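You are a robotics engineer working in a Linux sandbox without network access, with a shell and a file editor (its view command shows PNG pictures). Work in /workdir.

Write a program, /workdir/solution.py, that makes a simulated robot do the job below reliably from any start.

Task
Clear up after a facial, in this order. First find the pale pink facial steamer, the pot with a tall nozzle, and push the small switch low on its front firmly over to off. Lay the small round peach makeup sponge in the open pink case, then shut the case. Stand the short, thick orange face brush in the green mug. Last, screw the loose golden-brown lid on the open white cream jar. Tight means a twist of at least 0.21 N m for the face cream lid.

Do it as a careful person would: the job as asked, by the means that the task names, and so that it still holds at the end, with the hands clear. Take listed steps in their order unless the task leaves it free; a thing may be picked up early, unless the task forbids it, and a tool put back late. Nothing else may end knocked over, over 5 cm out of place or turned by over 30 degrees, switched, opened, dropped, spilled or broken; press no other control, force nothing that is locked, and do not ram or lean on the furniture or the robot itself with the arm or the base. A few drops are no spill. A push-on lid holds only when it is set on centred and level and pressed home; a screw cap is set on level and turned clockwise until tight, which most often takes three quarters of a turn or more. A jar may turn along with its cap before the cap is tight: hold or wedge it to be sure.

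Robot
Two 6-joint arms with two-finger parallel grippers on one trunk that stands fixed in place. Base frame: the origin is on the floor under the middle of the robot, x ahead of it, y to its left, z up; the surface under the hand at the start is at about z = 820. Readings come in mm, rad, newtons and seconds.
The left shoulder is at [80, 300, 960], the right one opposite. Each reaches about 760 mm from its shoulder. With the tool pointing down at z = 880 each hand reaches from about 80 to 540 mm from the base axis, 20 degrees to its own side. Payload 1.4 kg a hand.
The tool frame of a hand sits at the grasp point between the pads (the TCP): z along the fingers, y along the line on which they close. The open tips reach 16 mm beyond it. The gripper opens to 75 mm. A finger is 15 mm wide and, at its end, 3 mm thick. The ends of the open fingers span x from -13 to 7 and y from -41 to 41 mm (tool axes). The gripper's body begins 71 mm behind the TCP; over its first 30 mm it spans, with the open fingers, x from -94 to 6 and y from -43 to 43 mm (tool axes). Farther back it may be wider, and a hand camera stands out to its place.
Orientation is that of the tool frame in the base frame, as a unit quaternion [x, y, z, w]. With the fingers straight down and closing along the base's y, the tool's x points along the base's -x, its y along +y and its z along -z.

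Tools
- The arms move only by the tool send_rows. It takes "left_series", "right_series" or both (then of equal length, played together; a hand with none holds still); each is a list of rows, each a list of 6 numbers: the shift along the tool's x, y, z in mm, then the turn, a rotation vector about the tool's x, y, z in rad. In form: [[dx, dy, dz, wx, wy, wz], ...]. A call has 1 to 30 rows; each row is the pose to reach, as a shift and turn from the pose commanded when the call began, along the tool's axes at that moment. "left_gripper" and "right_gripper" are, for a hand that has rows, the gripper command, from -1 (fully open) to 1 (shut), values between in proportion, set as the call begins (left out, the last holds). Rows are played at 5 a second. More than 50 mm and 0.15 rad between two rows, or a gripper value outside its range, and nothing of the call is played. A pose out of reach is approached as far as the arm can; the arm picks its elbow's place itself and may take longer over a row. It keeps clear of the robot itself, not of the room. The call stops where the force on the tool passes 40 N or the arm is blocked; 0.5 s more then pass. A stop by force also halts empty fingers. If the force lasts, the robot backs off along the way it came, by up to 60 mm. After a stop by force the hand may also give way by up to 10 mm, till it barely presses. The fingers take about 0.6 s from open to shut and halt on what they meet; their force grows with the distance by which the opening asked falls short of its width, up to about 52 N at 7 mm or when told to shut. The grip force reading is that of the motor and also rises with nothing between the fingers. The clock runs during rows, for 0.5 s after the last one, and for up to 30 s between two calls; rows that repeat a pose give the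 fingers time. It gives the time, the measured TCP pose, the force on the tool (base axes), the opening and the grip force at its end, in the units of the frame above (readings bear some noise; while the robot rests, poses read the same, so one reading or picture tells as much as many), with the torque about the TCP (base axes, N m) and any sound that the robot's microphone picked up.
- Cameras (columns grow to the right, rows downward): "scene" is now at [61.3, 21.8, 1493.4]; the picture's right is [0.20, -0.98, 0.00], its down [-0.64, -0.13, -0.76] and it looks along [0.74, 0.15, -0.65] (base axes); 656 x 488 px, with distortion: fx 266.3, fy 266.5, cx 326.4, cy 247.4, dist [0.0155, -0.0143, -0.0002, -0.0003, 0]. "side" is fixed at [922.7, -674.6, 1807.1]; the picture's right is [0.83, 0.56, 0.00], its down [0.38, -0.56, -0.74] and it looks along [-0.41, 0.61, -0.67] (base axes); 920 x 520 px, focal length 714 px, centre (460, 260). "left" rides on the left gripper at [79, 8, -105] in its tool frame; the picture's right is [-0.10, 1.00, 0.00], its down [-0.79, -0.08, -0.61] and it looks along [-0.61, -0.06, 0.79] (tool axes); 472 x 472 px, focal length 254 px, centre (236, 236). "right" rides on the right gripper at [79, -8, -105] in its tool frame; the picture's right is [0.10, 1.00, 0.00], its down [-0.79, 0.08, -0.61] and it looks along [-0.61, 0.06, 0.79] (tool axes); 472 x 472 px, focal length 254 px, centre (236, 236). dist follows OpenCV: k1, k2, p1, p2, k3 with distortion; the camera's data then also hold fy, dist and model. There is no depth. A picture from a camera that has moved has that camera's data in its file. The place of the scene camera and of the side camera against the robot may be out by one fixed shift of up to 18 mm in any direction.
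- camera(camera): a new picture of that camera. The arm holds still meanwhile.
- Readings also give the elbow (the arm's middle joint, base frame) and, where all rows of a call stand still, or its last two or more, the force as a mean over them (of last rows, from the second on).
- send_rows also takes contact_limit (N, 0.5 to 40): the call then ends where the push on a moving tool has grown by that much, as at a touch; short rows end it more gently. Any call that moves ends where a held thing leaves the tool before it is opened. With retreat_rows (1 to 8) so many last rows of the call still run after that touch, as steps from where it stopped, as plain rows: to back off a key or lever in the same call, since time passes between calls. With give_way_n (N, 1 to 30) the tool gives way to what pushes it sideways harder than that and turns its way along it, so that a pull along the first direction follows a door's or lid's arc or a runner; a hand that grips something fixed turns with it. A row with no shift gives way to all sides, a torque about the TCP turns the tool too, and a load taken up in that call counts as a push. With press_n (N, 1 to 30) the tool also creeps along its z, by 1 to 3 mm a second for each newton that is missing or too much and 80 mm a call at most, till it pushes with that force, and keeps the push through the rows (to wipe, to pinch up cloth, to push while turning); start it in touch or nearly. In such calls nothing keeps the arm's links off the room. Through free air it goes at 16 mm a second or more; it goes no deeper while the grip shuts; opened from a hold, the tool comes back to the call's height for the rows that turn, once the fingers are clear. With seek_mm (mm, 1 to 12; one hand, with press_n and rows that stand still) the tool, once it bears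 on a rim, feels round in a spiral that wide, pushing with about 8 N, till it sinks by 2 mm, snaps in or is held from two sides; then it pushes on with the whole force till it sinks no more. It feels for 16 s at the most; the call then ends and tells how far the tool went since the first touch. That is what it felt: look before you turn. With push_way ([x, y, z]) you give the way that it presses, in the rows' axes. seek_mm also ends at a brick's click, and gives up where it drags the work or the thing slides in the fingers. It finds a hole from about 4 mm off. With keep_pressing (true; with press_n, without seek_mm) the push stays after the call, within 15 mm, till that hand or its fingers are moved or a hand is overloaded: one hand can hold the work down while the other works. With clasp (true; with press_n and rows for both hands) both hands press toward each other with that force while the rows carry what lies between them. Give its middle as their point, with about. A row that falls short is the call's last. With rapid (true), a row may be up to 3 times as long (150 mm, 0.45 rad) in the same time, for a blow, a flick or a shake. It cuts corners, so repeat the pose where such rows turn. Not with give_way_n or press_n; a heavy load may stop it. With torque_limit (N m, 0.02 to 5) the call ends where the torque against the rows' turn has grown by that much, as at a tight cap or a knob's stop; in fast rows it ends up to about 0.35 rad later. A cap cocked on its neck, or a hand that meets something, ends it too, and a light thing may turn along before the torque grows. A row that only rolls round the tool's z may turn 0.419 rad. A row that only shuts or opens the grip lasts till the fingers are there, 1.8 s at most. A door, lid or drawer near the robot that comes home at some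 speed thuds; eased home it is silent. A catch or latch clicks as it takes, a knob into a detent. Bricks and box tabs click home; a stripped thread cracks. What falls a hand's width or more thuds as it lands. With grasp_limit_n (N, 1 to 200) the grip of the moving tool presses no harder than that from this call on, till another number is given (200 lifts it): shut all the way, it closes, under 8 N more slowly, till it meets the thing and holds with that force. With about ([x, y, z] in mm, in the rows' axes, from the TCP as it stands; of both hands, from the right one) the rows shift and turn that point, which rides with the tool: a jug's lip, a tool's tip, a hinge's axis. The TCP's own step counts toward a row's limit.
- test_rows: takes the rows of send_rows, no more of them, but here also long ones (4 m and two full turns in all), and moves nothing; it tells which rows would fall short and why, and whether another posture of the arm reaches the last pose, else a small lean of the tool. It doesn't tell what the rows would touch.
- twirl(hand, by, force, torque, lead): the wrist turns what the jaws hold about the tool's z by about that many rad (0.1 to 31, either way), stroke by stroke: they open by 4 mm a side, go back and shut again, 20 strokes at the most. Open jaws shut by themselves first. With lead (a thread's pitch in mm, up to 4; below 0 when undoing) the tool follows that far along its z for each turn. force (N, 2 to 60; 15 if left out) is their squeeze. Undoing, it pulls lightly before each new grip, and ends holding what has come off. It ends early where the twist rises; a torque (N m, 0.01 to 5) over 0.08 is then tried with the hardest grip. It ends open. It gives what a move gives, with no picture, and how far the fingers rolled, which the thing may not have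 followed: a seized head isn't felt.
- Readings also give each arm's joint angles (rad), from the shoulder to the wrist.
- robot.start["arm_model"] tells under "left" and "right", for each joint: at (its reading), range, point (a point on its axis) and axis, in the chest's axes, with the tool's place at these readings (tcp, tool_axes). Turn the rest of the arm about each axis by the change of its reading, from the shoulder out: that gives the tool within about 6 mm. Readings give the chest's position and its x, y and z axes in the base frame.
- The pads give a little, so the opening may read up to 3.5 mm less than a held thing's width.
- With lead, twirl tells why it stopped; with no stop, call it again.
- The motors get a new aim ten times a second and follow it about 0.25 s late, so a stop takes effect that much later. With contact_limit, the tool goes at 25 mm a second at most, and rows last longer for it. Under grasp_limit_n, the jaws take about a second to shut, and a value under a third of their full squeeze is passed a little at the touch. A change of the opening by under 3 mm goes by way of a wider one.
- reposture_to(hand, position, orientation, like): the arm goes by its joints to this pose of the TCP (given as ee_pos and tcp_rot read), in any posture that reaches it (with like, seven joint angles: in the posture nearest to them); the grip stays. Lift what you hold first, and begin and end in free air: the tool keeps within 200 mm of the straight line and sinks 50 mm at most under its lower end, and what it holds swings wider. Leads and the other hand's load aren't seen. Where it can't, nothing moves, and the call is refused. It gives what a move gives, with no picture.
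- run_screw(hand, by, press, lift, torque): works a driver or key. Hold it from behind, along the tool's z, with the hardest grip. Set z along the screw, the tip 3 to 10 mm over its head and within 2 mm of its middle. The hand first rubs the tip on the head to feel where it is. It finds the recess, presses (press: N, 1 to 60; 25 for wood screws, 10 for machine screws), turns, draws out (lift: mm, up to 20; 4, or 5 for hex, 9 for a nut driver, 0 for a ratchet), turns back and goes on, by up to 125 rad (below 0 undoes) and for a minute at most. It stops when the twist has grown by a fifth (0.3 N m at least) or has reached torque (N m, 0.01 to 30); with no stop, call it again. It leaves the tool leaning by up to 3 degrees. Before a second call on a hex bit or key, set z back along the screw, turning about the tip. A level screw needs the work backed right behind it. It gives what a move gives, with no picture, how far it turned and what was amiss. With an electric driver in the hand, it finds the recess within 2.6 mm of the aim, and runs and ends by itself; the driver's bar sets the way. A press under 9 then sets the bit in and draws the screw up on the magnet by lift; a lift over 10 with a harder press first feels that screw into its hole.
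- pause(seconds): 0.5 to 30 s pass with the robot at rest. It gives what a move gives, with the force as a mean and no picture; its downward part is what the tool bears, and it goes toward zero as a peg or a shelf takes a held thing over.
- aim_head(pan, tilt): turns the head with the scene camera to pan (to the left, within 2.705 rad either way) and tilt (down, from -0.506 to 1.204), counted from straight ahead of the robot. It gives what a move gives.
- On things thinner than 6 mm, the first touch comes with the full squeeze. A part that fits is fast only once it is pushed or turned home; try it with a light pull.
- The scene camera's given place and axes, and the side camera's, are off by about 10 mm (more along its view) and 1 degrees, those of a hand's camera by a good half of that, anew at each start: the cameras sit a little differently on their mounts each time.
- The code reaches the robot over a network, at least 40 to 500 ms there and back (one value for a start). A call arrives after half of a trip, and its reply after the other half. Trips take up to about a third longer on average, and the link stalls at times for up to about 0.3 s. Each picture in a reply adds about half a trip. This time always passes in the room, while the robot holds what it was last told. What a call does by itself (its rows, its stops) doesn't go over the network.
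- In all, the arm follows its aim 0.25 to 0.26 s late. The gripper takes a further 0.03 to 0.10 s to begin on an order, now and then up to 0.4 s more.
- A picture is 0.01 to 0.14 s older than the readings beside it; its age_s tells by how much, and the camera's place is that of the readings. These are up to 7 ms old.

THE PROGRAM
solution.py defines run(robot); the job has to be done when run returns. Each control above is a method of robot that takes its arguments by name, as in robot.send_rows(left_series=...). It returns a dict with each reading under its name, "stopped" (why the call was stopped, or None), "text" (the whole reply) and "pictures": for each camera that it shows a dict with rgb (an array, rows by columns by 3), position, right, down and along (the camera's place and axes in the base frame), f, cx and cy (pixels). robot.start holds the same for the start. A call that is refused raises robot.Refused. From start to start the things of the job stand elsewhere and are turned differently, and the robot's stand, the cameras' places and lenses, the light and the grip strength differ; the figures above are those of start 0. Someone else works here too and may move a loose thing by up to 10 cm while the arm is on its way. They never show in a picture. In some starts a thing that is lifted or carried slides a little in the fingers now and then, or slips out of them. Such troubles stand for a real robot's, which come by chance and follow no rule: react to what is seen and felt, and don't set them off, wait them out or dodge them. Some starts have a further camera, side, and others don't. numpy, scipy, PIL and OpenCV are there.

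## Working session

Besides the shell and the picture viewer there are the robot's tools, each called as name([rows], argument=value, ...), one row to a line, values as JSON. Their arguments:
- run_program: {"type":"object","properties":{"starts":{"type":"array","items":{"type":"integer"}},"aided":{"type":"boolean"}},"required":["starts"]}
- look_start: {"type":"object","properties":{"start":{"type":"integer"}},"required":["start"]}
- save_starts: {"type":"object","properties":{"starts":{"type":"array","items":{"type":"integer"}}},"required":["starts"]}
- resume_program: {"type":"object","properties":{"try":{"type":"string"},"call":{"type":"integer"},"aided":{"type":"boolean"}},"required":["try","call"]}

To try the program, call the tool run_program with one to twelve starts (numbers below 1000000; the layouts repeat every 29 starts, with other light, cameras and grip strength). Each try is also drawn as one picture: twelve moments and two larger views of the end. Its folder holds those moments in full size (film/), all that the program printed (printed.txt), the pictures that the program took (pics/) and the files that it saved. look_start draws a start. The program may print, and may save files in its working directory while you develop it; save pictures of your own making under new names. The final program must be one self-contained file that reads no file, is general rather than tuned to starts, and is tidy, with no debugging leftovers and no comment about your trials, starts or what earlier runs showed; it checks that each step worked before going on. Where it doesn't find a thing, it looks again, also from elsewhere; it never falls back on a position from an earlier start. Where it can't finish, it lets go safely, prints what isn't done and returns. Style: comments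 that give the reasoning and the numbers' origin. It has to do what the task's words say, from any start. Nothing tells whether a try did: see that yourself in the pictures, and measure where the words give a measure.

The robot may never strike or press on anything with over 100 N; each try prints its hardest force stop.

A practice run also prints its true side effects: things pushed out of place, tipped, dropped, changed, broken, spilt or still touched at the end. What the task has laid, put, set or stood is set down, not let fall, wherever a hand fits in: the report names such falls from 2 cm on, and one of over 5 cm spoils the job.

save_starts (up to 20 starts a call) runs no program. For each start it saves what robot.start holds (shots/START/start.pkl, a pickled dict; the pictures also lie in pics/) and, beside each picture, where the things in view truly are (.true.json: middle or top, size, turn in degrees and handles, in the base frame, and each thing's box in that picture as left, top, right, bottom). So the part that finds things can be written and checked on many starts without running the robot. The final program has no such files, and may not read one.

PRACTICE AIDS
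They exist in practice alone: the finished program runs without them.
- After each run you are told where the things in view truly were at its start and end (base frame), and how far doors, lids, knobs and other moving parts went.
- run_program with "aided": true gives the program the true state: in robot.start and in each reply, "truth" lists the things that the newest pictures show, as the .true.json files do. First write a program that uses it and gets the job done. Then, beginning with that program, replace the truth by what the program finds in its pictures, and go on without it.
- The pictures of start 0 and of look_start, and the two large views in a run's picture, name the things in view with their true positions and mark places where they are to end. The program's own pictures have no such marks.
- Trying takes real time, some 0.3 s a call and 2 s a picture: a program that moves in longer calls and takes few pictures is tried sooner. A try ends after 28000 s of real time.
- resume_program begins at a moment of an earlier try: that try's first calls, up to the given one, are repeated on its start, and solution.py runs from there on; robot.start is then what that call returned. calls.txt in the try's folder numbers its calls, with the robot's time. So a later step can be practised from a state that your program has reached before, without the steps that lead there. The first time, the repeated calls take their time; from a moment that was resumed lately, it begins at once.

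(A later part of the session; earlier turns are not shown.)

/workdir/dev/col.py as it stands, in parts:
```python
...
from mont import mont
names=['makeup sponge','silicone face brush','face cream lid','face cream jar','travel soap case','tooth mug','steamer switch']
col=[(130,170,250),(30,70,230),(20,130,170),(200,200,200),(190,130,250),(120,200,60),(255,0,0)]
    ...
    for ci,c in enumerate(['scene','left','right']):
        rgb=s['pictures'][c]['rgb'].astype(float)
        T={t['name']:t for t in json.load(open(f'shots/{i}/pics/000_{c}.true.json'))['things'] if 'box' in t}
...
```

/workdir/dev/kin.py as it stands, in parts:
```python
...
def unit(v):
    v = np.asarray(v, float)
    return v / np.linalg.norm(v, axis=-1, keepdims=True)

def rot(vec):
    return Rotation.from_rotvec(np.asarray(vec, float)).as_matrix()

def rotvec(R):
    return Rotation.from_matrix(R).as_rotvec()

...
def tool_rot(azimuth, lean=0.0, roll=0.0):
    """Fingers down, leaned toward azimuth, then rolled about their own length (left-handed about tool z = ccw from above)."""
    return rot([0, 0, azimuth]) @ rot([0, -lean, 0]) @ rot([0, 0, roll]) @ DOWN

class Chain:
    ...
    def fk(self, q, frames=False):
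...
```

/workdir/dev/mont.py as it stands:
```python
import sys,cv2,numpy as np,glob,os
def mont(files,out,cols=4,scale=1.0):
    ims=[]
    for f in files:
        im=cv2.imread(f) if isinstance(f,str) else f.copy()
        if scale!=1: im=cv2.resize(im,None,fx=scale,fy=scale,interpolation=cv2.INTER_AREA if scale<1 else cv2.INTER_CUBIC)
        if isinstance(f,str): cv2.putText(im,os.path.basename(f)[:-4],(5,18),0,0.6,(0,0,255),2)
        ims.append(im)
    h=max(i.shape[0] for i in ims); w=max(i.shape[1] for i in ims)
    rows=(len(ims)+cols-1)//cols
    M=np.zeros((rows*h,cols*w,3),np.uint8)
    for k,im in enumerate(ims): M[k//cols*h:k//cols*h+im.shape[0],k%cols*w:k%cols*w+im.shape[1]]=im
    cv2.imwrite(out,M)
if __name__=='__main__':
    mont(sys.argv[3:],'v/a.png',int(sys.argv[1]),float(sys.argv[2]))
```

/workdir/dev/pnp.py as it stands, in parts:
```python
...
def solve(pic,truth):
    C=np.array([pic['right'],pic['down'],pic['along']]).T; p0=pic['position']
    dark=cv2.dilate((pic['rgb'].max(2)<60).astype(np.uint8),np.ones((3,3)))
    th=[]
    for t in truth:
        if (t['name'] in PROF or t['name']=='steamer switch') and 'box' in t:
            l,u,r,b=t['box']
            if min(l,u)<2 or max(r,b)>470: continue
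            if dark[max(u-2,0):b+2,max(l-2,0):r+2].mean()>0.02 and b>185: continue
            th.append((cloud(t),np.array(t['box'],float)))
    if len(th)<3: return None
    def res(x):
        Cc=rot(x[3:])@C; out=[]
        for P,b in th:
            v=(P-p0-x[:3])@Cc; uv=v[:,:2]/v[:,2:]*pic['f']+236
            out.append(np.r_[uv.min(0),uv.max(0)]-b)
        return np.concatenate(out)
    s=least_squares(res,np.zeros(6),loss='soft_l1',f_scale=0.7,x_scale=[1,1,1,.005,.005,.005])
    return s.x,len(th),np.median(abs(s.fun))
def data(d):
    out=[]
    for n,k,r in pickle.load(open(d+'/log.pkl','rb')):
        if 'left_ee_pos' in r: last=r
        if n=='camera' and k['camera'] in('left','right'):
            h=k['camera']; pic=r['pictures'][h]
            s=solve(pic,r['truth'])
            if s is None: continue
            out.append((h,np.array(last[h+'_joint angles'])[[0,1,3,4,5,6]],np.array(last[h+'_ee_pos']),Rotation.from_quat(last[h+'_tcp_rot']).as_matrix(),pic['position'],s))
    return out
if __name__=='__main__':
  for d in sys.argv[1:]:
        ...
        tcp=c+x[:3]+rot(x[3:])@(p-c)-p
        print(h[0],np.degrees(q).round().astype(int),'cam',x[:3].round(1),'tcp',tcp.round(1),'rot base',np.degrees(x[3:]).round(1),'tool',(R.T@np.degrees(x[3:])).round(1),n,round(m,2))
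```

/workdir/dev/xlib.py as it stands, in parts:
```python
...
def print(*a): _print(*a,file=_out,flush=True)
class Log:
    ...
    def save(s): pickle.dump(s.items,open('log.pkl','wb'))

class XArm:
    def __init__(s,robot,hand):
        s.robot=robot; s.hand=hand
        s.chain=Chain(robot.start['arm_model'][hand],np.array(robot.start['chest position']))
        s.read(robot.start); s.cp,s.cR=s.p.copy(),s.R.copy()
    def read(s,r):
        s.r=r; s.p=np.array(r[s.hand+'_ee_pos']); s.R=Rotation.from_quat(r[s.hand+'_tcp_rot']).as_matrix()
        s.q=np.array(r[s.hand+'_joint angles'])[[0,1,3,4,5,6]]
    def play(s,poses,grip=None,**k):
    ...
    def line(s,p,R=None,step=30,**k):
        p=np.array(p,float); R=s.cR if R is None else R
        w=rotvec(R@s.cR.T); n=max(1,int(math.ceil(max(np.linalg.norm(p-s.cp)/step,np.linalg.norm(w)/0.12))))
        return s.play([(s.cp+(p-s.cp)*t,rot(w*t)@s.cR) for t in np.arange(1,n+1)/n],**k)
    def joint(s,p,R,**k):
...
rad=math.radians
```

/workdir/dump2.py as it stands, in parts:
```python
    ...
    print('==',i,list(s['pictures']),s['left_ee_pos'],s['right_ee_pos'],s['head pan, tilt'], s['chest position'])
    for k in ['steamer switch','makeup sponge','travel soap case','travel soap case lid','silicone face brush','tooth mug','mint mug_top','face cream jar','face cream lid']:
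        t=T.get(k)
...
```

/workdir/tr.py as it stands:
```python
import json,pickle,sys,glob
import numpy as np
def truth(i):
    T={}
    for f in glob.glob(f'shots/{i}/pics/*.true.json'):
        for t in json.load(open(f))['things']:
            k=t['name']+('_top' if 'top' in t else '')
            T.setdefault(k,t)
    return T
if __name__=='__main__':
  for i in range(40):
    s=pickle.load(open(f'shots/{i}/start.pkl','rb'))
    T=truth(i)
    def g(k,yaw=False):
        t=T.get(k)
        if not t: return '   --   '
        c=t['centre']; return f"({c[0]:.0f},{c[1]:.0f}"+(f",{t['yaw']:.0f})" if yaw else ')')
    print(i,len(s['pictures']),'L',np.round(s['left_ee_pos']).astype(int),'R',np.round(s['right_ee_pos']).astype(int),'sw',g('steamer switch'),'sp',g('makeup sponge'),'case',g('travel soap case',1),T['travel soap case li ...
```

View /workdir/v/a.png

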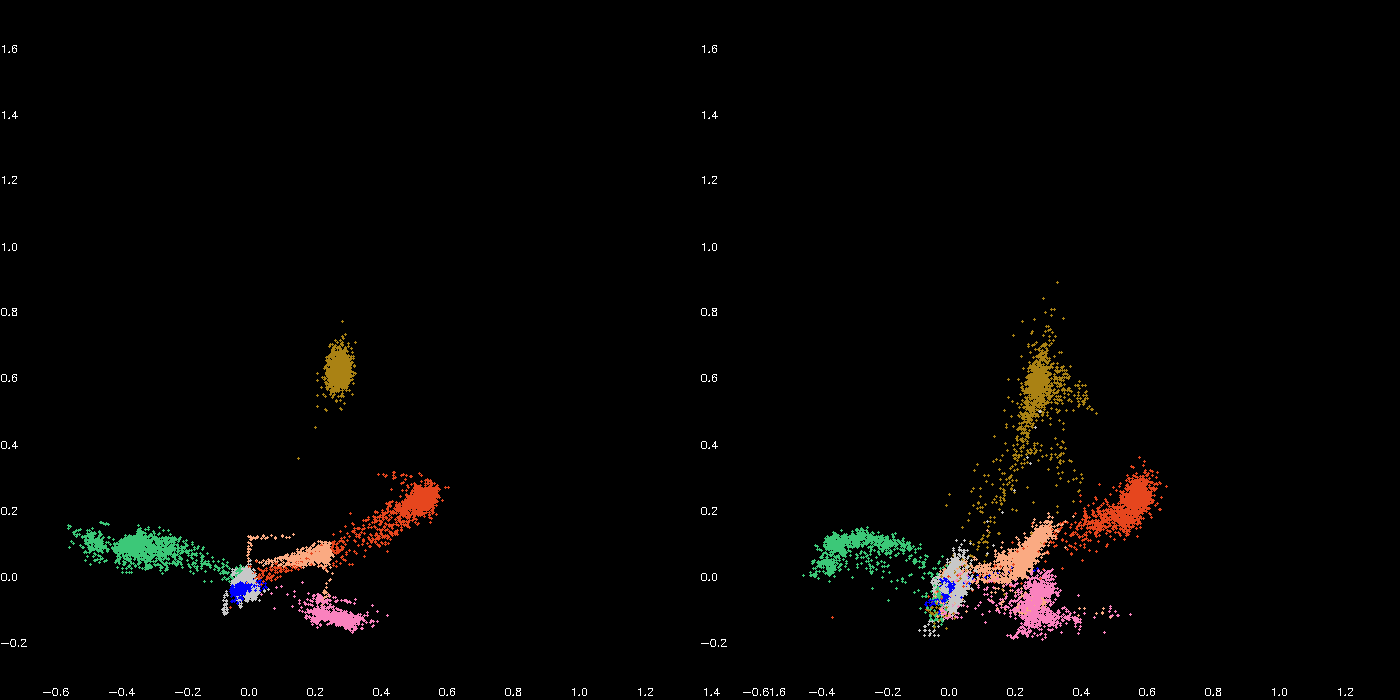

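```bash
cd /workdir; cat > dev/vis0.py <<'E'
import pickle,sys; sys.path.insert(0,'dev')
from kin import *
from scipy.optimize import least_squares
np.set_printoptions(suppress=True,precision=2,linewidth=200)
class View:
    def __init__(s,pic):
        s.pic=pic; s.rgb=pic['rgb'].astype(np.float32); s.p=np.array(pic['position'],float)
        s.C=Rotation.from_matrix(np.array([pic['right'],pic['down'],pic['along']]).T).as_matrix()
        s.f=np.array([pic['f'],pic.get('fy',pic['f'])]); s.c=np.array([pic['cx'],pic['cy']])-0.5
        s.dist=np.array(pic.get('dist',np.zeros(5)),float)
        px=s.rgb[::3,::3].reshape(-1,3); g=px[:,1]
        ok=(g>90)&(abs(np.log((px[:,0]+4)/(g+4)))<0.15)&(abs(np.log((px[:,2]+4)/(g+4))+.08)<0.18)
        s.white=np.median(px[ok],0)
        n=np.log((cv2.GaussianBlur(s.rgb,(0,0),0.8)+4)/(s.white+4))
        s.a=n[...,0]-n[...,1]; s.b=n[...,1]-n[...,2]; s.l=np.exp(n.max(2))
    def project(s,P):
        v=(np.asarray(P,float)-s.p)@s.C; xy=v[...,:2]/v[...,2:]
        r=(xy*xy).sum(-1,keepdims=True)
        return xy*(1+s.dist[0]*r+s.dist[1]*r*r)*s.f+s.c
    def ray(s,uv):
        xy=cv2.undistortPoints(((np.asarray(uv,float).reshape(-1,1,2)-s.c)/s.f),np.eye(3),s.dist).reshape(-1,2)
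        return np.c_[xy,np.ones(len(xy))]@s.C.T
    def mask(s,k):
        a,b,l=s.a,s.b,s.l
        if k=='lid': return (b>0.25)&(a>0.08)&(b>a*1.2)&(l>0.2)
        if k=='sponge': return (a>0.12)&(a<0.42)&(b>0.0)&(b<a*0.7)&(l>0.5)
        if k=='brush': return (a>0.35)&(b>0.08)&(b<a*0.7)&(l>0.3)
        if k=='mug': return (a<-0.18)&(b>0.0)&(l>0.2)
        if k=='case': return (a>0.13)&(b<-0.02)&(l>0.3)
        if k=='box': return (a>0.2)&(b>0.0)&(b<a*.7)&(l>0.3)
def sample(img,uv):
    uv=uv.astype(np.float32); return cv2.remap(img,uv[...,0],uv[...,1],cv2.INTER_LINEAR,borderMode=cv2.BORDER_REPLICATE)
def edge_points(v,mask):
    """subpixel contour of a blob"""
    c=max(cv2.findContours(mask.astype(np.uint8),cv2.RETR_EXTERNAL,cv2.CHAIN_APPROX_NONE)[0],key=len)[:,0].astype(float)
    from scipy.ndimage import gaussian_filter1d as gf
    c=gf(c,1.5,axis=0,mode='wrap'); t=unit(gf(c,2.5,axis=0,mode='wrap',order=1)+1e-9); n=np.c_[-t[:,1],t[:,0]]
    if (n*(c-c.mean(0))).sum()<0: n=-n
    S=np.arange(-4,4.01,.25)
    for _ in range(2):
        P=sample(v.rgb,c[:,None]+S[None,:,None]*n[:,None])
        i,o=P[:,4:8].mean(1),P[:,-8:-4].mean(1); d=i-o
        w=((P[:,6:-6]-o[:,None])*d[:,None]).sum(-1)/((d*d).sum(-1)[:,None]+1e-6)
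        c=c+n*((np.clip(w,0,1).mean(1)-.5)*5.25)[:,None]
    P=sample(v.rgb,c[:,None]+np.array([3.,4])[None,:,None]*n[:,None]).max(-1).min(-1)
    ok=(P>0.42*v.white.max())&(c.min(1)>4)&(c[:,0]<v.rgb.shape[1]-5)&(c[:,1]<v.rgb.shape[0]-5)
    return c[ok],n[ok],ok.mean()
E
cat > dev/pnp2.py <<'E'
from vis0 import *
from scipy.interpolate import PchipInterpolator
KEY={'lid':'face cream lid','sponge':'makeup sponge','brush':'silicone face brush','mug':'tooth mug'}
Z={'lid':np.array([0,2,9,11,12.5,13.]),'brush':np.array([0,5,12,25,40,55,70,80,90,98,106,112,116,118.]),'mug':np.array([0,4,50,98.])}
R0={'lid':np.array([29,29,29,28,25,15.]),'brush':np.array([11,13,15,16,15,12,9.5,9.5,12,13,11.5,8,4,1.]),'sponge':np.array([26.5,14,2.]),'mug':np.array([28,31,35,38.])}
def prof(k,r):
    if k=='sponge':
        a=np.linspace(-1.55,1.55,41); return r[1]*(1+np.sign(a)*abs(np.sin(a))**(2/r[2])),r[0]*np.cos(a)**(2/r[2])
    z=np.unique(np.r_[Z[k],np.linspace(0,Z[k][-1],60)]); return z,np.interp(z,Z[k],r)
def sil(o,D,c,z,r):
    t=(820+z[None]-o[2])/D[:,2:3]; x=o[0]+t*D[:,0:1]-c[0]; y=o[1]+t*D[:,1:2]-c[1]
    h=np.hypot(x,y); i=(h-r).argmin(1); j=np.arange(len(D)); x,y,h,t=x[j,i],y[j,i],h[j,i],t[j,i]
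    g=np.sqrt(1+((x*D[:,0]+y*D[:,1])/h/D[:,2])**2)
    return (h-r[i])/g/t*254
def gather(d):
    out=[]
    for n,k,r in pickle.load(open(d+'/log.pkl','rb')):
        if 'left_ee_pos' in r: last=r
        if n=='start': T={}
        for t in r.get('truth',[]): T[t['name']]=t if 'centre' in t or t['name']=='mint mug' else T.get(t['name'])
        if n=='camera' and k['camera'] in('left','right'):
            h=k['camera']; v=View(r['pictures'][h]); obs={}
            for kk,nm in KEY.items():
                if kk=='mug': continue
                c=np.array(T[nm]['centre']); 
                if (c-v.p)@v.C[:,2]<30: continue
                u=v.project(c); N,lab,st,ce=cv2.connectedComponentsWithStats(cv2.morphologyEx(v.mask(kk).astype(np.uint8),cv2.MORPH_OPEN,np.ones((3,3))))
                cand=[i for i in range(1,N) if st[i,4]>150 and np.linalg.norm(ce[i]-u)<40]
                if not cand: continue
                i=max(cand,key=lambda i:st[i,4]); e,nn,fr=edge_points(v,lab==i)
                if fr>0.7: obs[kk]=(c,v.ray(e[::2]))
            if len(obs)>=3: out.append(dict(h=h,q=np.array(last[h+'_joint angles'])[[0,1,3,4,5,6]],p=np.array(last[h+'_ee_pos']),R=Rotation.from_quat(last[h+'_tcp_rot']).as_matrix(),o=v.p,obs=obs,x=np.zeros(6),d=d))
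    return out
def res(x,D,Rr,keys=None):
    Q=rot(x[3:]); return np.concatenate([sil(D['o']+x[:3],ry@Q.T,c,*prof(k,Rr[k])) for k,(c,ry) in D['obs'].items() if keys is None or k in keys])
if __name__=='__main__':
    Ds=sum([gather(d) for d in sys.argv[1:]],[]); Rr={k:v.copy() for k,v in R0.items()}
    for it in range(5):
        for D in Ds:
            s=least_squares(res,D['x'],args=(D,Rr),loss='soft_l1',f_scale=0.5,x_scale=[1,1,1,.005,.005,.005]); D['x']=s.x; D['m']=np.median(abs(s.fun))
        for k in ['lid','sponge','brush']:
            f=lambda r:np.r_[np.concatenate([res(D['x'],D,{k:r},[k]) for D in Ds if D['m']<.8]),0.3*(r-R0[k])]
            Rr[k]=least_squares(f,Rr[k],loss='soft_l1',f_scale=0.5).x
    print(Rr)
    for D in Ds:
        x=D['x']; tcp=D['o']+x[:3]+rot(x[3:])@(D['p']-D['o'])-D['p']
        print(D['d'][-2:],D['h'][0],np.degrees(D['q']).round().astype(int),'tcp',tcp.round(1),'rot base',np.degrees(x[3:]).round(1),'tool',(D['R'].T@np.degrees(x[3:])).round(1),round(D['m'],2))
    pickle.dump(Ds,open('dev/pnp.pkl','wb'))
E
time python3 dev/pnp2.py runs/005_start0 runs/005_start4
```

```text
{'lid': array([30.32, 29.  , 29.  , 29.77, 25.  , 15.  ]), 'brush': array([11.12, 12.58, 13.2 , 15.49, 13.85, 11.05,  8.31,  8.14,  9.25, 10.28, 10.16,  6.11,  3.86,  2.21]), 'sponge': array([26.54, 14.66,  1.59]), 'mug': array([28., 31., 35., 38.])}
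t0 l [23 21 69 72 99  3] tcp [ 6.2 -3.2 -1.7] rot base [-1.   0.2  2. ] tool [ 0.4  0.2 -2.2] 0.15
t0 l [ 22 -25 117  49  85 -22] tcp [ 2.  -5.8  2.1] rot base [-1.2  1.   1.7] tool [ 0.2  0.3 -2.3] 0.15
t0 l [ 10  16  75  67  96 -11] tcp [ 4.9 -5.6 -0.7] rot base [-1.2  0.   1.8] tool [ 0.4 -0.1 -2.1] 0.14
t0 l [  4 -14 111  44  86 -43] tcp [-1.2 -6.8  0. ] rot base [-1.4  0.   1.4] tool [ 0.  -0.3 -2. ] 0.32
t0 l [35 -3 93 65 96 67] tcp [10.3  3.   3.1] rot base [-0.7  0.9  2. ] tool [-0.4  0.3 -2.2] 0.19
t0 l [  1 -14 122  37  72  67] tcp [8.9 6.9 2. ] rot base [-1.4  1.   1.6] tool [-0.1  0.3 -2.4] 0.14
t0 l [ 30 -21 113  54 101   6] tcp [ 5.9 -4.9  2.5] rot base [-1.2  0.8  1.6] tool [ 0.2  0.5 -2.1] 0.13
t0 l [-2  8 88 70 79 36] tcp [9.9 2.1 0.4] rot base [-0.8  0.5  2. ] tool [ 0.2  0.2 -2.1] 0.14
t0 r [ 27  -4 103  55  77  78] tcp [ 7.7  6.  -3.8] rot base [ 0.3 -0.9  0.8] tool [-0.8  0.1 -0.9] 0.17
t0 r [47 33 49 65 85 23] tcp [ 3.2 14.3 -6.1] rot base [ 0.1 -0.5  1.1] tool [-0.5 -0.2 -1. ] 0.15
t0 r [ 52 -13 110  57 106 -65] tcp [ -3.7   7.3 -11.6] rot base [ 0.2 -0.2  0.8] tool [ 0.3 -0.5 -0.6] 0.14
t0 r [ 39  25  69  67  86 -63] tcp [ -5.5  11.5 -10. ] rot base [-0.2 -0.4  1.1] tool [ 0.1 -0.  -1.1] 0.14
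t0 r [ 47  25  73  69 103 -78] tcp [ -4.3   5.4 -14. ] rot base [0.  0.  0.7] tool [ 0.1 -0.2 -0.7] 0.18
t0 r [40 13 85 43 78 69] tcp [ 8.3 10.  -2.8] rot base [ 0.1 -0.5  0.9] tool [-0.4  0.3 -0.9] 0.16
t0 r [19 20 72 65 77 22] tcp [ 7.3 10.  -5.4] rot base [ 0.4 -0.7  1. ] tool [-0.8 -0.4 -1.1] 0.14
t4 l [ 31  15  69  85 100  41] tcp [-22.9  -6.9  -7.5] rot base [ 2.7 -4.1 -1.6] tool [-1.5 -4.5  2.1] 1.3
t4 l [25 30 60 83 93 72] tcp [ 14.9 -25.6   7. ] rot base [ 7.   6.  -0.1] tool [-9.1 -1.   1. ] 1.69
t4 l [31 19 66 85 95 66] tcp [-43.7 -47.7 -11.7] rot base [12.2 -9.2 -1.2] tool [ -4.1 -14.3   3.7] 1.22
t4 r [ 36  22  70  65  94 -78] tcp [-12.1  -0.1  -2.8] rot base [ 1.6 -0.   0.4] tool [ 0.6 -1.5  0.2] 0.16
t4 r [36 19 77 69 89 64] tcp [2.2 7.6 5.2] rot base [ 1.8 -0.5  0.3] tool [-1.8  0.5 -0. ] 0.23
t4 r [ 41  24  73  44  87 -53] tcp [-10.9   2.5  -1.1] rot base [ 0.7 -0.   1. ] tool [-0.2 -1.1 -0.5] 0.24
t4 r [ 42  28  63  52  90 -54] tcp [-11.8   4.6  -2. ] rot base [0.6 0.1 1.2] tool [-0.4 -1.1 -0.7] 0.21
t4 r [ 45  17  87  42 101 -80] tcp [-10.2   0.4  -3.5] rot base [0.6 0.5 0.9] tool [-0.  -1.1 -0.3] 0.19
t4 r [ 47  17  79  66  94 -42] tcp [-11.    4.9  -0.6] rot base [1.2 0.6 0.5] tool [-0.7 -1.3 -0.1] 0.19
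t4 r [38  2 96 48 80 28] tcp [-4.9  8.8  7.2] rot base [ 1.4 -0.4  1.1] tool [-1.7 -0.3 -0.6] 0.19
t4 r [ 31  26  60  65  84 -63] tcp [-13.4   4.2  -0. ] rot base [ 1.3 -0.3  0.9] tool [ 0.2 -1.5 -0.4] 0.18
t4 r [ 35 -11 103  55  90  50] tcp [-0.4  8.4  8.5] rot base [ 1.6 -0.4  1. ] tool [-1.9  0.3 -0.2] 0.15
real	0m7.317s
user	0m8.868s
sys	0m0.268s
```

```bash
cd /workdir; cat > dev/pnp3.py <<'E'
from pnp2 import *
Rr={'lid': np.array([30.32, 29.  , 29.  , 29.77, 25.  , 15.  ]), 'brush': np.array([11.12, 12.58, 13.2 , 15.49, 13.85, 11.05,  8.31,  8.14,  9.25, 10.28, 10.16,  6.11,  3.86,  2.21]), 'sponge': np.array([26.54, 14.66,  1.59])}
import pnp2
src=open('dev/pnp2.py').read()
g=src[src.index('def gather'):src.index('def res')].replace('len(obs)>=3','len(obs)>=2').replace("o=v.p,","o=v.p,C=v.C,")
exec(g)
for d in sys.argv[1:]:
    Ds=gather(d); st=pickle.load(open(d+'/log.pkl','rb'))[0][2]
    for h in('left','right'):
        ch=Chain(st['arm_model'][h],np.array(st['chest position'])); DD=[D for D in Ds if D['h']==h]
        for D in DD:
            p,R,pts,ax=ch.fk(D['q'],True); D['pts']=pts; D['ax']=ax
            m=[(pts[1]+pts[2])/2,(pts[2]+pts[3])/2,pts[4],p+R@[-44,0,-100]]; w=[1.2,1.0,0.6,0.8]; first=[1,2,3,5]
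            D['tau']=np.array([sum(np.cross(c-pts[j],[0,0,-9.81*ww/1000])@ax[j] for c,ww,f in zip(m,w,first) if f>=j) for j in range(6)])
        def pose(th,D):
            dq=th[:6]+th[12:18]*D['tau']
            w=dq@D['ax']+D['R']@th[9:12]+th[21:24]; t=(dq[:,None]*np.cross(D['ax'],D['o']-D['pts'])).sum(0)+D['R']@th[6:9]+th[18:21]+np.cross(th[21:24],D['o']-D['pts'][0])
            return np.r_[t,w]
        for name,sg in [('offsets+mount',np.r_[[.03]*6,[5]*3,[.012]*3,[1e-6]*6,[1e-3]*3,[1e-6]*3]),('+sag',np.r_[[.03]*6,[5]*3,[.012]*3,[.003]*3,[.02]*3,[1e-3]*3,[1e-6]*3]),('+base',np.r_[[.03]*6,[5]*3,[.012]*3,[.003]*3,[.02]*3,[5]*3,[.01]*3])]:
            f=lambda u:np.r_[np.concatenate([res(pose(u*sg,D),D,Rr) for D in DD]),u*1.0]
            s=least_squares(f,np.zeros(24),loss='soft_l1',f_scale=0.5,max_nfev=40); th=s.x*sg
            print(d,h,len(DD),name,'med',np.median(abs(s.fun[:-24])).round(2),'dq',np.degrees(th[:6]),'mount',th[6:9],np.degrees(th[9:12]),'sag',np.degrees(th[12:18]),'base',th[18:21],np.degrees(th[21:24]))
        print(np.array([np.median(abs(res(pose(th,D),D,Rr))) for D in DD]))
E
time python3 dev/pnp3.py runs/005_start0 runs/005_start4;  python3 dev/mont.py 6 0.55 $(ls runs/005_start4/pics/*_left.png | head -18)
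```

```text
runs/005_start0 left 19 offsets+mount med 0.55 dq [-0.58  0.24 -0.03  0.12 -0.43  1.82] mount [-7.2  -5.64 -0.38] [-0.26 -0.04 -0.05] sag [-0.  0.  0. -0. -0. -0.] base [ 0. -0.  0.] [ 0. -0. -0.]
runs/005_start0 left 19 +sag med 0.53 dq [-0.6   0.17 -1.11  0.31 -0.46  1.81] mount [-7.69 -5.8  -0.92] [-0.28  0.04 -0.08] sag [ 0.    0.01  0.21 -0.33 -0.3  -0.02] base [ 0. -0.  0.] [ 0. -0. -0.]
runs/005_start0 left 19 +base med 0.33 dq [-0.4  -0.55  1.32  0.03 -0.57  1.8 ] mount [-7.23 -4.55  0.81] [-0.09 -0.08 -0.14] sag [ 0.    0.09 -0.01  0.02  1.99 -0.01] base [ 6.    0.06 -1.57] [-0.04 -1.14  0.04]
[0.32 0.84 0.76 0.5  0.69 0.34 0.17 0.28 0.47 0.31 0.27 0.19 0.19 0.35 0.22 0.33 0.6  0.17 0.35]
runs/005_start0 right 9 offsets+mount med 0.32 dq [ 0.08  0.76 -0.95  0.11 -0.5  -0.91] mount [-4.24  5.58  9.27] [-0.19 -0.08  0.05] sag [-0.  0.  0. -0. -0. -0.] base [-0. -0. -0.] [-0. -0. -0.]
runs/005_start0 right 9 +sag med 0.26 dq [ 0.02 -1.56 -0.36 -0.56 -0.57 -0.82] mount [-5.99  4.82 16.08] [-0.26  0.1  -0.08] sag [-0.    0.1   0.09  0.68  1.38 -0.  ] base [-0. -0. -0.] [-0. -0. -0.]
runs/005_start0 right 9 +base med 0.21 dq [-0.21 -0.84 -1.28 -0.5  -0.68 -0.98] mount [-6.29  3.84 16.04] [-0.42  0.14  0.05] sag [-0.    0.08  0.19  0.5   1.02 -0.  ] base [-3.85  0.24  2.52] [-0.44 -0.28 -0.02]
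[0.18 0.16 0.13 0.32 0.25 0.83 0.26 0.24 0.16]
runs/005_start4 left 18 offsets+mount med 1.01 dq [ 0.26 -0.33  0.24  0.5   0.77 -0.98] mount [ 1.24 -6.08  0.87] [-0.33 -0.06  0.41] sag [ 0.  0. -0. -0.  0. -0.] base [-0.  0.  0.] [ 0. -0. -0.]
runs/005_start4 left 18 +sag med 1.05 dq [ 0.4  -0.68  0.34  0.41  0.97 -0.98] mount [ 0.58 -4.81 -0.53] [-0.06  0.11  0.37] sag [-0.    0.05  0.03 -0.22 -0.16  0.  ] base [0. 0. 0.] [ 0. -0. -0.]
runs/005_start4 left 18 +base med 1.04 dq [ 0.33 -0.49  0.73  0.18  0.99 -0.9 ] mount [ 1.65 -5.2  -0.52] [-0.14 -0.07  0.36] sag [-0.    0.07  0.02 -0.38 -0.15  0.  ] base [-0.51 -0.69  0.16] [ 0.21 -0.48 -0.04]
[ 0.76  1.03  4.19  1.16  1.19  0.58  1.31  0.89  0.53  0.49  2.08  0.91  0.62  1.01  1.02  0.76  1.35 13.22]
runs/005_start4 right 12 offsets+mount med 0.55 dq [-0.18  1.28 -1.4   0.26 -1.37 -0.76] mount [-1.63  7.33 -6.23] [-0.6  -0.17  0.35] sag [-0.  0. -0. -0. -0.  0.] base [-0. -0. -0.] [-0. -0. -0.]
runs/005_start4 right 12 +sag med 0.45 dq [-0.27  0.15 -0.09 -0.53 -1.51 -1.61] mount [-4.33  9.1  -9.32] [-0.47  0.27  1.09] sag [ 0.    0.07  0.   -0.31 -1.76  0.04] base [-0. -0. -0.] [-0. -0. -0.]
runs/005_start4 right 12 +base med 0.31 dq [-0.46  2.16 -5.15  0.62 -1.92 -0.51] mount [-2.42  5.94 -8.35] [-0.67 -0.07  0.1 ] sag [-0.   -0.02  0.6  -0.91 -2.27  0.01] base [-4.55 -2.72 -6.61] [-0.24 -1.02 -0.05]
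[0.26 0.26 1.03 0.31 0.41 0.17 0.31 0.22 0.58 0.19 0.24 0.23]
real	0m20.582s
user	0m35.111s
sys	0m0.278s
```

View /workdir/v/a.png

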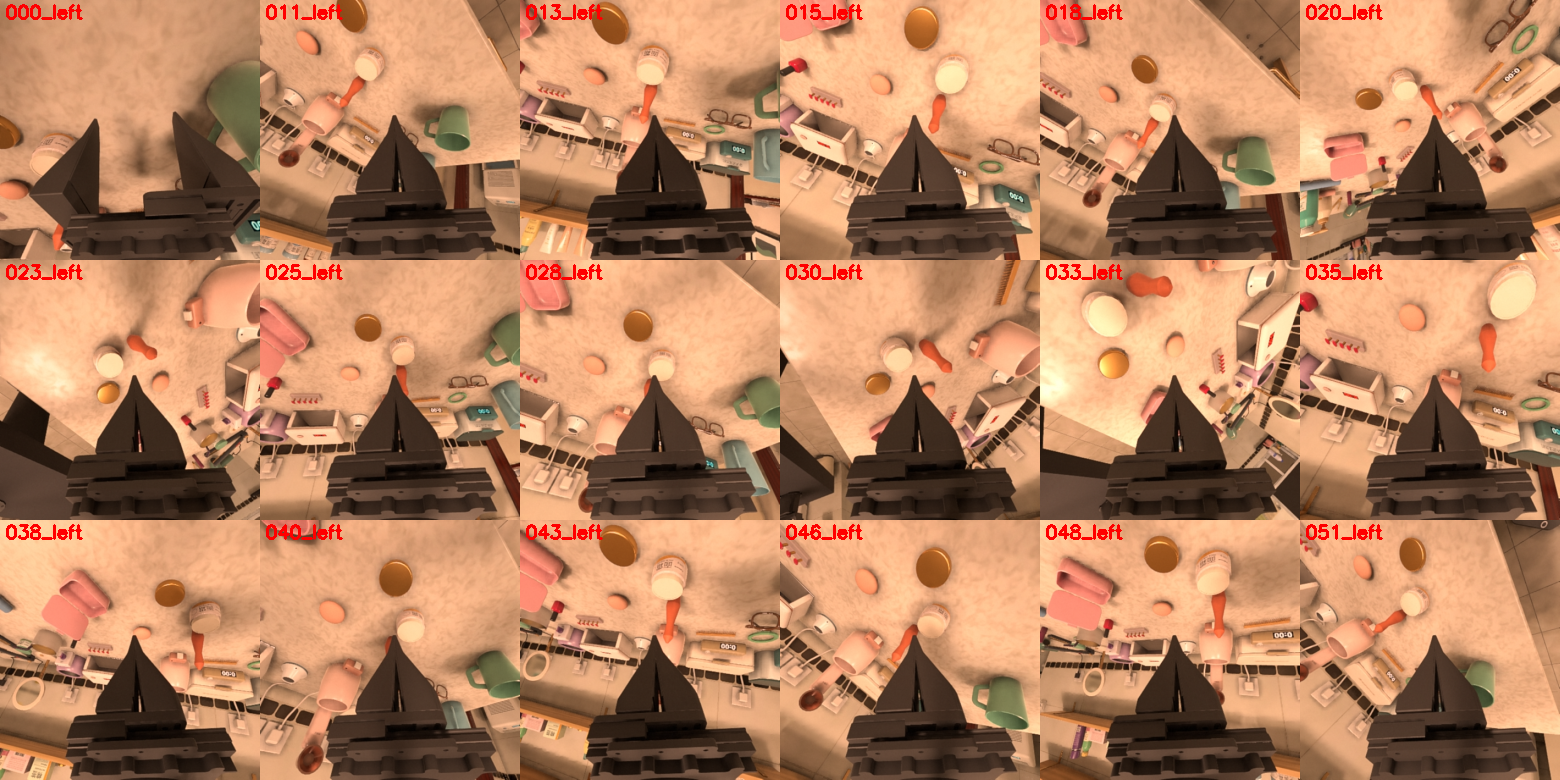

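save_starts(starts=[40,41,42,43,44,45,46,47,48,49,50,51,52,53,54,55,56,57,58,59])

```text
shots/40: start.pkl, pics/000_scene.true.json, pics/000_right.true.json, pics/000_left.true.json, pics/000_side.true.json
shots/41: start.pkl, pics/000_scene.true.json, pics/000_right.true.json, pics/000_left.true.json, pics/000_side.true.json
shots/42: start.pkl, pics/000_scene.true.json, pics/000_right.true.json, pics/000_left.true.json, pics/000_side.true.json
shots/43: start.pkl, pics/000_scene.true.json, pics/000_right.true.json, pics/000_left.true.json, pics/000_side.true.json
shots/44: start.pkl, pics/000_scene.true.json, pics/000_right.true.json, pics/000_left.true.json, pics/000_side.true.json
shots/45: start.pkl, pics/000_scene.true.json, pics/000_right.true.json, pics/000_left.true.json, pics/000_side.true.json
shots/46: start.pkl, pics/000_scene.true.json, pics/000_right.true.json, pics/000_left.true.json, pics/000_side.true.json
shots/47: start.pkl, pics/000_scene.true.json, pics/000_right.true.json, pics/000_left.true.json, pics/000_side.true.json
shots/48: start.pkl, pics/000_scene.true.json, pics/000_right.true.json, pics/000_left.true.json, pics/000_side.true.json
shots/49: start.pkl, pics/000_scene.true.json, pics/000_right.true.json, pics/000_left.true.json, pics/000_side.true.json
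shots/50: start.pkl, pics/000_scene.true.json, pics/000_right.true.json, pics/000_left.true.json, pics/000_side.true.json
shots/51: start.pkl, pics/000_scene.true.json, pics/000_right.true.json, pics/000_left.true.json, pics/000_side.true.json
shots/52: start.pkl, pics/000_scene.true.json, pics/000_right.true.json, pics/000_left.true.json, pics/000_side.true.json
shots/53: start.pkl, pics/000_scene.true.json, pics/000_right.true.json, pics/000_left.true.json, pics/000_side.true.json
shots/54: start.pkl, pics/000_scene.true.json, pics/000_right.true.json, pics/000_left.true.json, pics/000_side.true.json
shots/55: start.pkl, pics/000_scene.true.json, pics/000_right.true.json, pics/000_left.true.json, pics/000_side.true.json
shots/56: start.pkl, pics/000_scene.true.json, pics/000_right.true.json, pics/000_left.true.json, pics/000_side.true.json
shots/57: start.pkl, pics/000_scene.true.json, pics/000_right.true.json, pics/000_left.true.json, pics/000_side.true.json
shots/58: start.pkl, pics/000_scene.true.json, pics/000_right.true.json, pics/000_left.true.json, pics/000_side.true.json
shots/59: start.pkl, pics/000_scene.true.json, pics/000_right.true.json, pics/000_left.true.json, pics/000_side.true.json
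```

```bash
cd /workdir
cat > dev/cams.py <<'E'
from vis0 import *
from mont import mont
rows=[]
for i in range(60):
    s=pickle.load(open(f'shots/{i}/start.pkl','rb'))
    for c in ['scene','left','right']:
        v=View(s['pictures'][c])
        if c=='scene':
            P=np.array([[x,y,820] for x in range(380,620,10) for y in range(-200,200,10)]); px=sample(v.rgb,v.project(P)[None])[0]
        else: px=v.rgb[90:190,170:330].reshape(-1,3)
        w=np.median(px,0); g=v.rgb[...,1]; hp=g-cv2.GaussianBlur(g,(0,0),1.5)
        rows.append((i,c,w,np.log(w[0]/w[1]),np.log(w[1]/w[2]),np.median(abs(hp)),np.percentile(abs(hp),99.5)/w[1],(px.max(1)>=254).mean(),v.f[0],v.dist[0],s['pictures'][c]['rgb']))
def show(key,n,lab):
    print(lab,[(r[0],r[1][0],round(float(key(r)),2)) for r in sorted(rows,key=key)[:n]]); return sorted(rows,key=key)[:n]
sel=show(lambda r:-r[3],5,'red')[:2]+show(lambda r:r[3],5,'cyan')[:2]+show(lambda r:-r[4],5,'yellow')[:1]+show(lambda r:r[4],5,'blue')[:1]+show(lambda r:r[2][1],5,'dark')[:2]+show(lambda r:-r[7],8,'clip')[:4]+show(lambda r:-r[5],5,'noise')[:2]+show(lambda r:r[6],5,'blur')[:2]
for c in['scene','left']: print(c,'f',min(r[8] for r in rows if r[1]==c),max(r[8] for r in rows if r[1]==c),'k1',min(r[9] for r in rows if r[1]==c),max(r[9] for r in rows if r[1]==c))
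ims=[]
for r in sel:
    im=r[-1][...,::-1].copy(); im=im[:400,:472] if r[1]!='scene' else im[30:430,100:572]
    im=im.copy(); cv2.putText(im,f'{r[0]}{r[1]}',(5,20),0,.7,(0,0,255),2); ims.append(im)
mont(ims,'v/a.png',4,0.8)
print({len(pickle.load(open(f'shots/{i}/start.pkl','rb'))['pictures']) for i in range(60)})
E
python3 dev/cams.py
```

```text
red [(4, 'l', -0.32), (23, 's', -0.23), (27, 's', -0.16), (32, 's', -0.11), (41, 's', -0.11)]
cyan [(13, 'l', -0.08), (18, 'l', -0.05), (0, 'r', -0.04), (29, 'r', -0.04), (18, 's', -0.02)]
yellow [(4, 'l', -0.29), (23, 's', -0.21), (6, 'r', -0.2), (32, 'l', -0.19), (59, 'l', -0.19)]
blue [(29, 's', 0.01), (26, 'l', 0.02), (53, 's', 0.03), (3, 'l', 0.03), (13, 'l', 0.03)]
dark [(57, 'l', 95.0), (36, 'l', 117.0), (7, 'l', 118.0), (24, 'r', 119.0), (59, 'l', 126.0)]
clip [(45, 'l', -0.94), (29, 's', -0.78), (44, 's', -0.61), (22, 's', -0.51), (5, 's', -0.39), (19, 'r', -0.12), (27, 'l', -0.12), (48, 's', -0.05)]
noise [(23, 's', -2.46), (26, 's', -2.35), (9, 's', -2.29), (42, 's', -2.25), (3, 's', -2.19)]
blur [(19, 'l', 0.11), (12, 'l', 0.11), (56, 'l', 0.11), (51, 'r', 0.12), (49, 'r', 0.12)]
scene f 266.3 345.9 k1 0.0155 0.0155
left f 253.8 253.8 k1 0.0 0.0
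{4}
```

View /workdir/v/a.png

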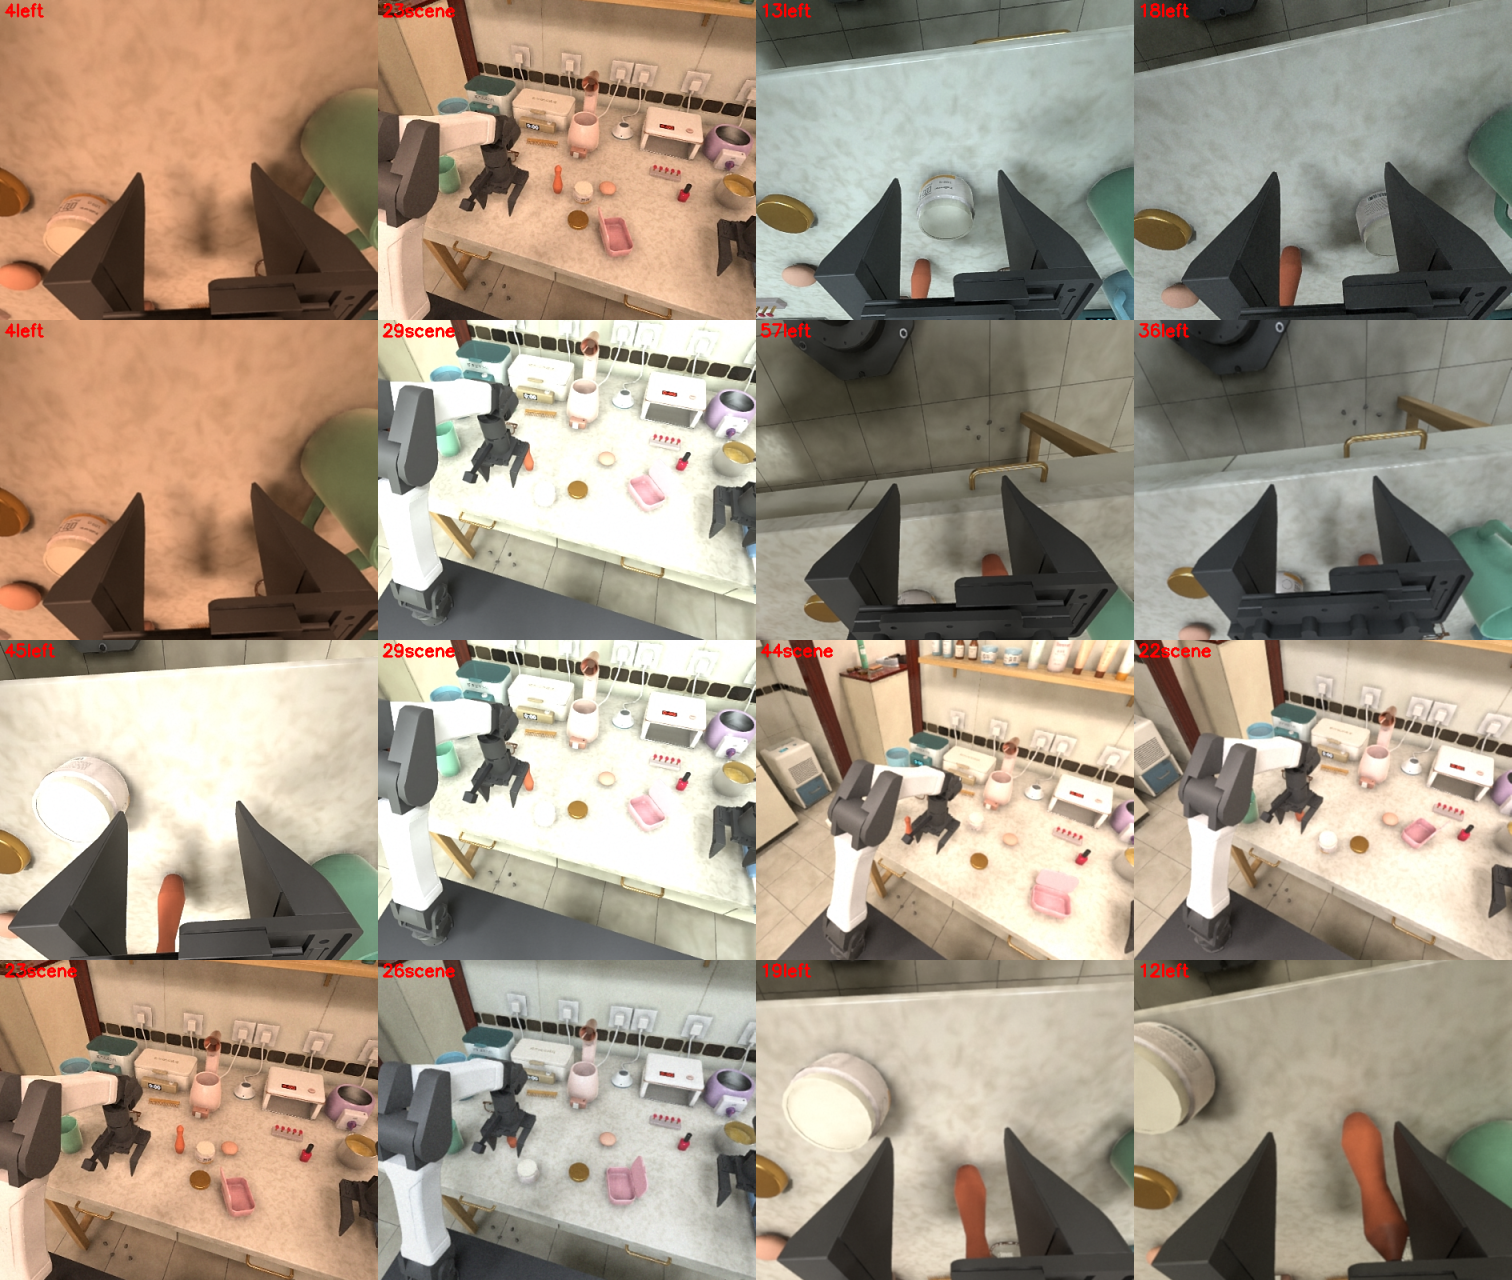

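```bash
cd /workdir; cat > dev/x3.py <<'E'
def run(robot):
    robot=Log(robot)
    try: go(robot)
    finally: robot.save()
def go(robot):
    L=XArm(robot,'left'); R=XArm(robot,'right')
    A=R
    A.line(A.cp+[-30,0,120],tool_rot(0,rad(10)))
    A.joint([400,-200,900],tool_rot(.3,0),grip=1)
    print('repeat')
    for i in range(3): A.line(A.cp)
    for ax in (2,0,1):
      print('steps',ax)
      for sg in (1,-1):
        for i in range(6): A.line(A.cp+np.eye(3)[ax]*sg*1.5)
    for tgt in ([420,-220,880],[380,-180,900],[440,-230,860]):
        print('iterate',tgt)
        T=np.array(tgt,float); RT=tool_rot(.3,0)
        A.line(T,RT)
        for i in range(5):
            A.line(A.cp+T-A.p,RT@A.R.T@A.cR); print('     left',A.p-T,np.degrees(rotvec(A.R@RT.T)))
    print('touch')
    for lim in (3,6,12):
        A.line([420,-220,860],RT)
        r=A.line([420,-220,815],step=5,contact_limit=lim); print('at',A.p)
        A.cp,A.cR=A.p.copy(),A.R.copy()
        A.line(A.cp); A.line(A.cp+[0,0,30])
    print('press')
    A.line([420,-220,850],RT)
    r=A.play([(A.cp,A.cR)]*15,press_n=10); print(r['text']); A.cp,A.cR=A.p.copy(),A.R.copy()
    A.line(A.cp);  A.line(A.cp+[0,0,30])
    A.line([420,-220,850],RT)
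    r=A.play([(A.cp,A.cR)]*15,press_n=25); print(r['text']); A.cp,A.cR=A.p.copy(),A.R.copy()
    A.line(A.cp);  A.line(A.cp+[0,0,30])
    print('plain push')
    A.line([420,-220,850],RT)
    for z in range(844,810,-3): A.line([420,-220,z])
    A.line([420,-220,870])
E
cat dev/kin.py dev/xlib.py dev/x3.py > solution.py
```

```text
(no output)
```

run_program(starts=[0])

```text
start 0: the program ran to its end; ended at 84 s after 93 calls; force stops 0; side effects: none; picture: runs/007_start0/film.png
truly, at the start (base frame, mm): steamer switch middle [726.0, 165.0, 836.0], turned to 9.0 degrees (shut -9.0, open 9.0); makeup sponge middle [610.0, 30.0, 834.0]; travel soap case top [507.0, -102.0, 823.0], turned -140.0 degrees; travel soap case lid middle [533.0, -133.0, 892.0], turned to 100.0 degrees (shut 0.0, open 140.0); silicone face brush middle [509.0, 258.0, 879.0], turned -180.0 degrees; mint mug top [508.0, 537.0, 824.0], turned 56.0 degrees; face cream jar middle [417.0, 175.0, 843.0], turned 44.0 degrees; electric toothbrush middle [419.0, -380.0, 840.0], turned -90.0 degrees; mouthwash bottle middle [450.0, -450.0, 904.0], turned -90.0 degrees; mouthwash cap middle [450.0, -450.0, 982.0], turned -90.0 degrees; electric toothbrush middle [429.0, -495.0, 840.0], turned -90.0 degrees; face cream lid middle [470.0, 90.0, 826.0], turned -90.0 degrees; travel soap case middle [507.0, -102.0, 838.0], turned -140.0 degrees; tooth mug middle [517.0, 550.0, 869.0], turned 56.0 degrees; nail polish cap middle [650.0, -200.0, 858.0], turned -90.0 degrees; folded glasses middle [650.0, 420.0, 841.0], turned -85.0 degrees
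truly, at the end (base frame, mm): steamer switch middle [726.0, 165.0, 836.0], turned to 9.0 degrees (shut -9.0, open 9.0); makeup sponge middle [610.0, 30.0, 834.0]; travel soap case top [509.0, -99.0, 823.0], turned -140.0 degrees; travel soap case lid middle [536.0, -132.0, 891.0], turned to 103.2 degrees (shut 0.0, open 140.0); silicone face brush middle [509.0, 258.0, 879.0], turned -180.0 degrees; mint mug top [508.0, 537.0, 824.0], turned 56.0 degrees; face cream jar middle [417.0, 175.0, 843.0], turned 44.0 degrees; travel soap case middle [509.0, -99.0, 838.0], turned -140.0 degrees; electric toothbrush middle [419.0, -380.0, 840.0], turned -90.0 degrees; face cream lid middle [470.0, 90.0, 826.0], turned -90.0 degrees; middle bench drawer middle [560.0, -151.0, 669.0], slid to 0.0 (shut 0.0, open 400.0); nail polish bottle middle [650.0, -200.0, 837.0], turned -90.0 degrees; nail polish cap middle [650.0, -200.0, 858.0], turned -90.0 degrees; mouthwash bottle middle [450.0, -450.0, 904.0], turned -90.0 degrees; tooth mug middle [517.0, 550.0, 869.0], turned 56.0 degrees; folded glasses middle [650.0, 420.0, 841.0], turned -85.0 degrees
truly, parts that move: steamer switch turns from -9 (shut) to 9 (open) degrees: 9 at the start, 9 to 9 on the way, 9 at the end; travel soap case lid turns from 0 (shut) to 140 (open) degrees: 100 at the start, 100 to 103.2 on the way, 103.2 at the end; left bench drawer slides from 0 (shut) to 400 (open) mm: 0 at the start, 0 to 0 on the way, 0 at the end; middle bench drawer slides from 0 (shut) to 400 (open) mm: 0 at the start, 0 to 0 on the way, 0 at the end
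```

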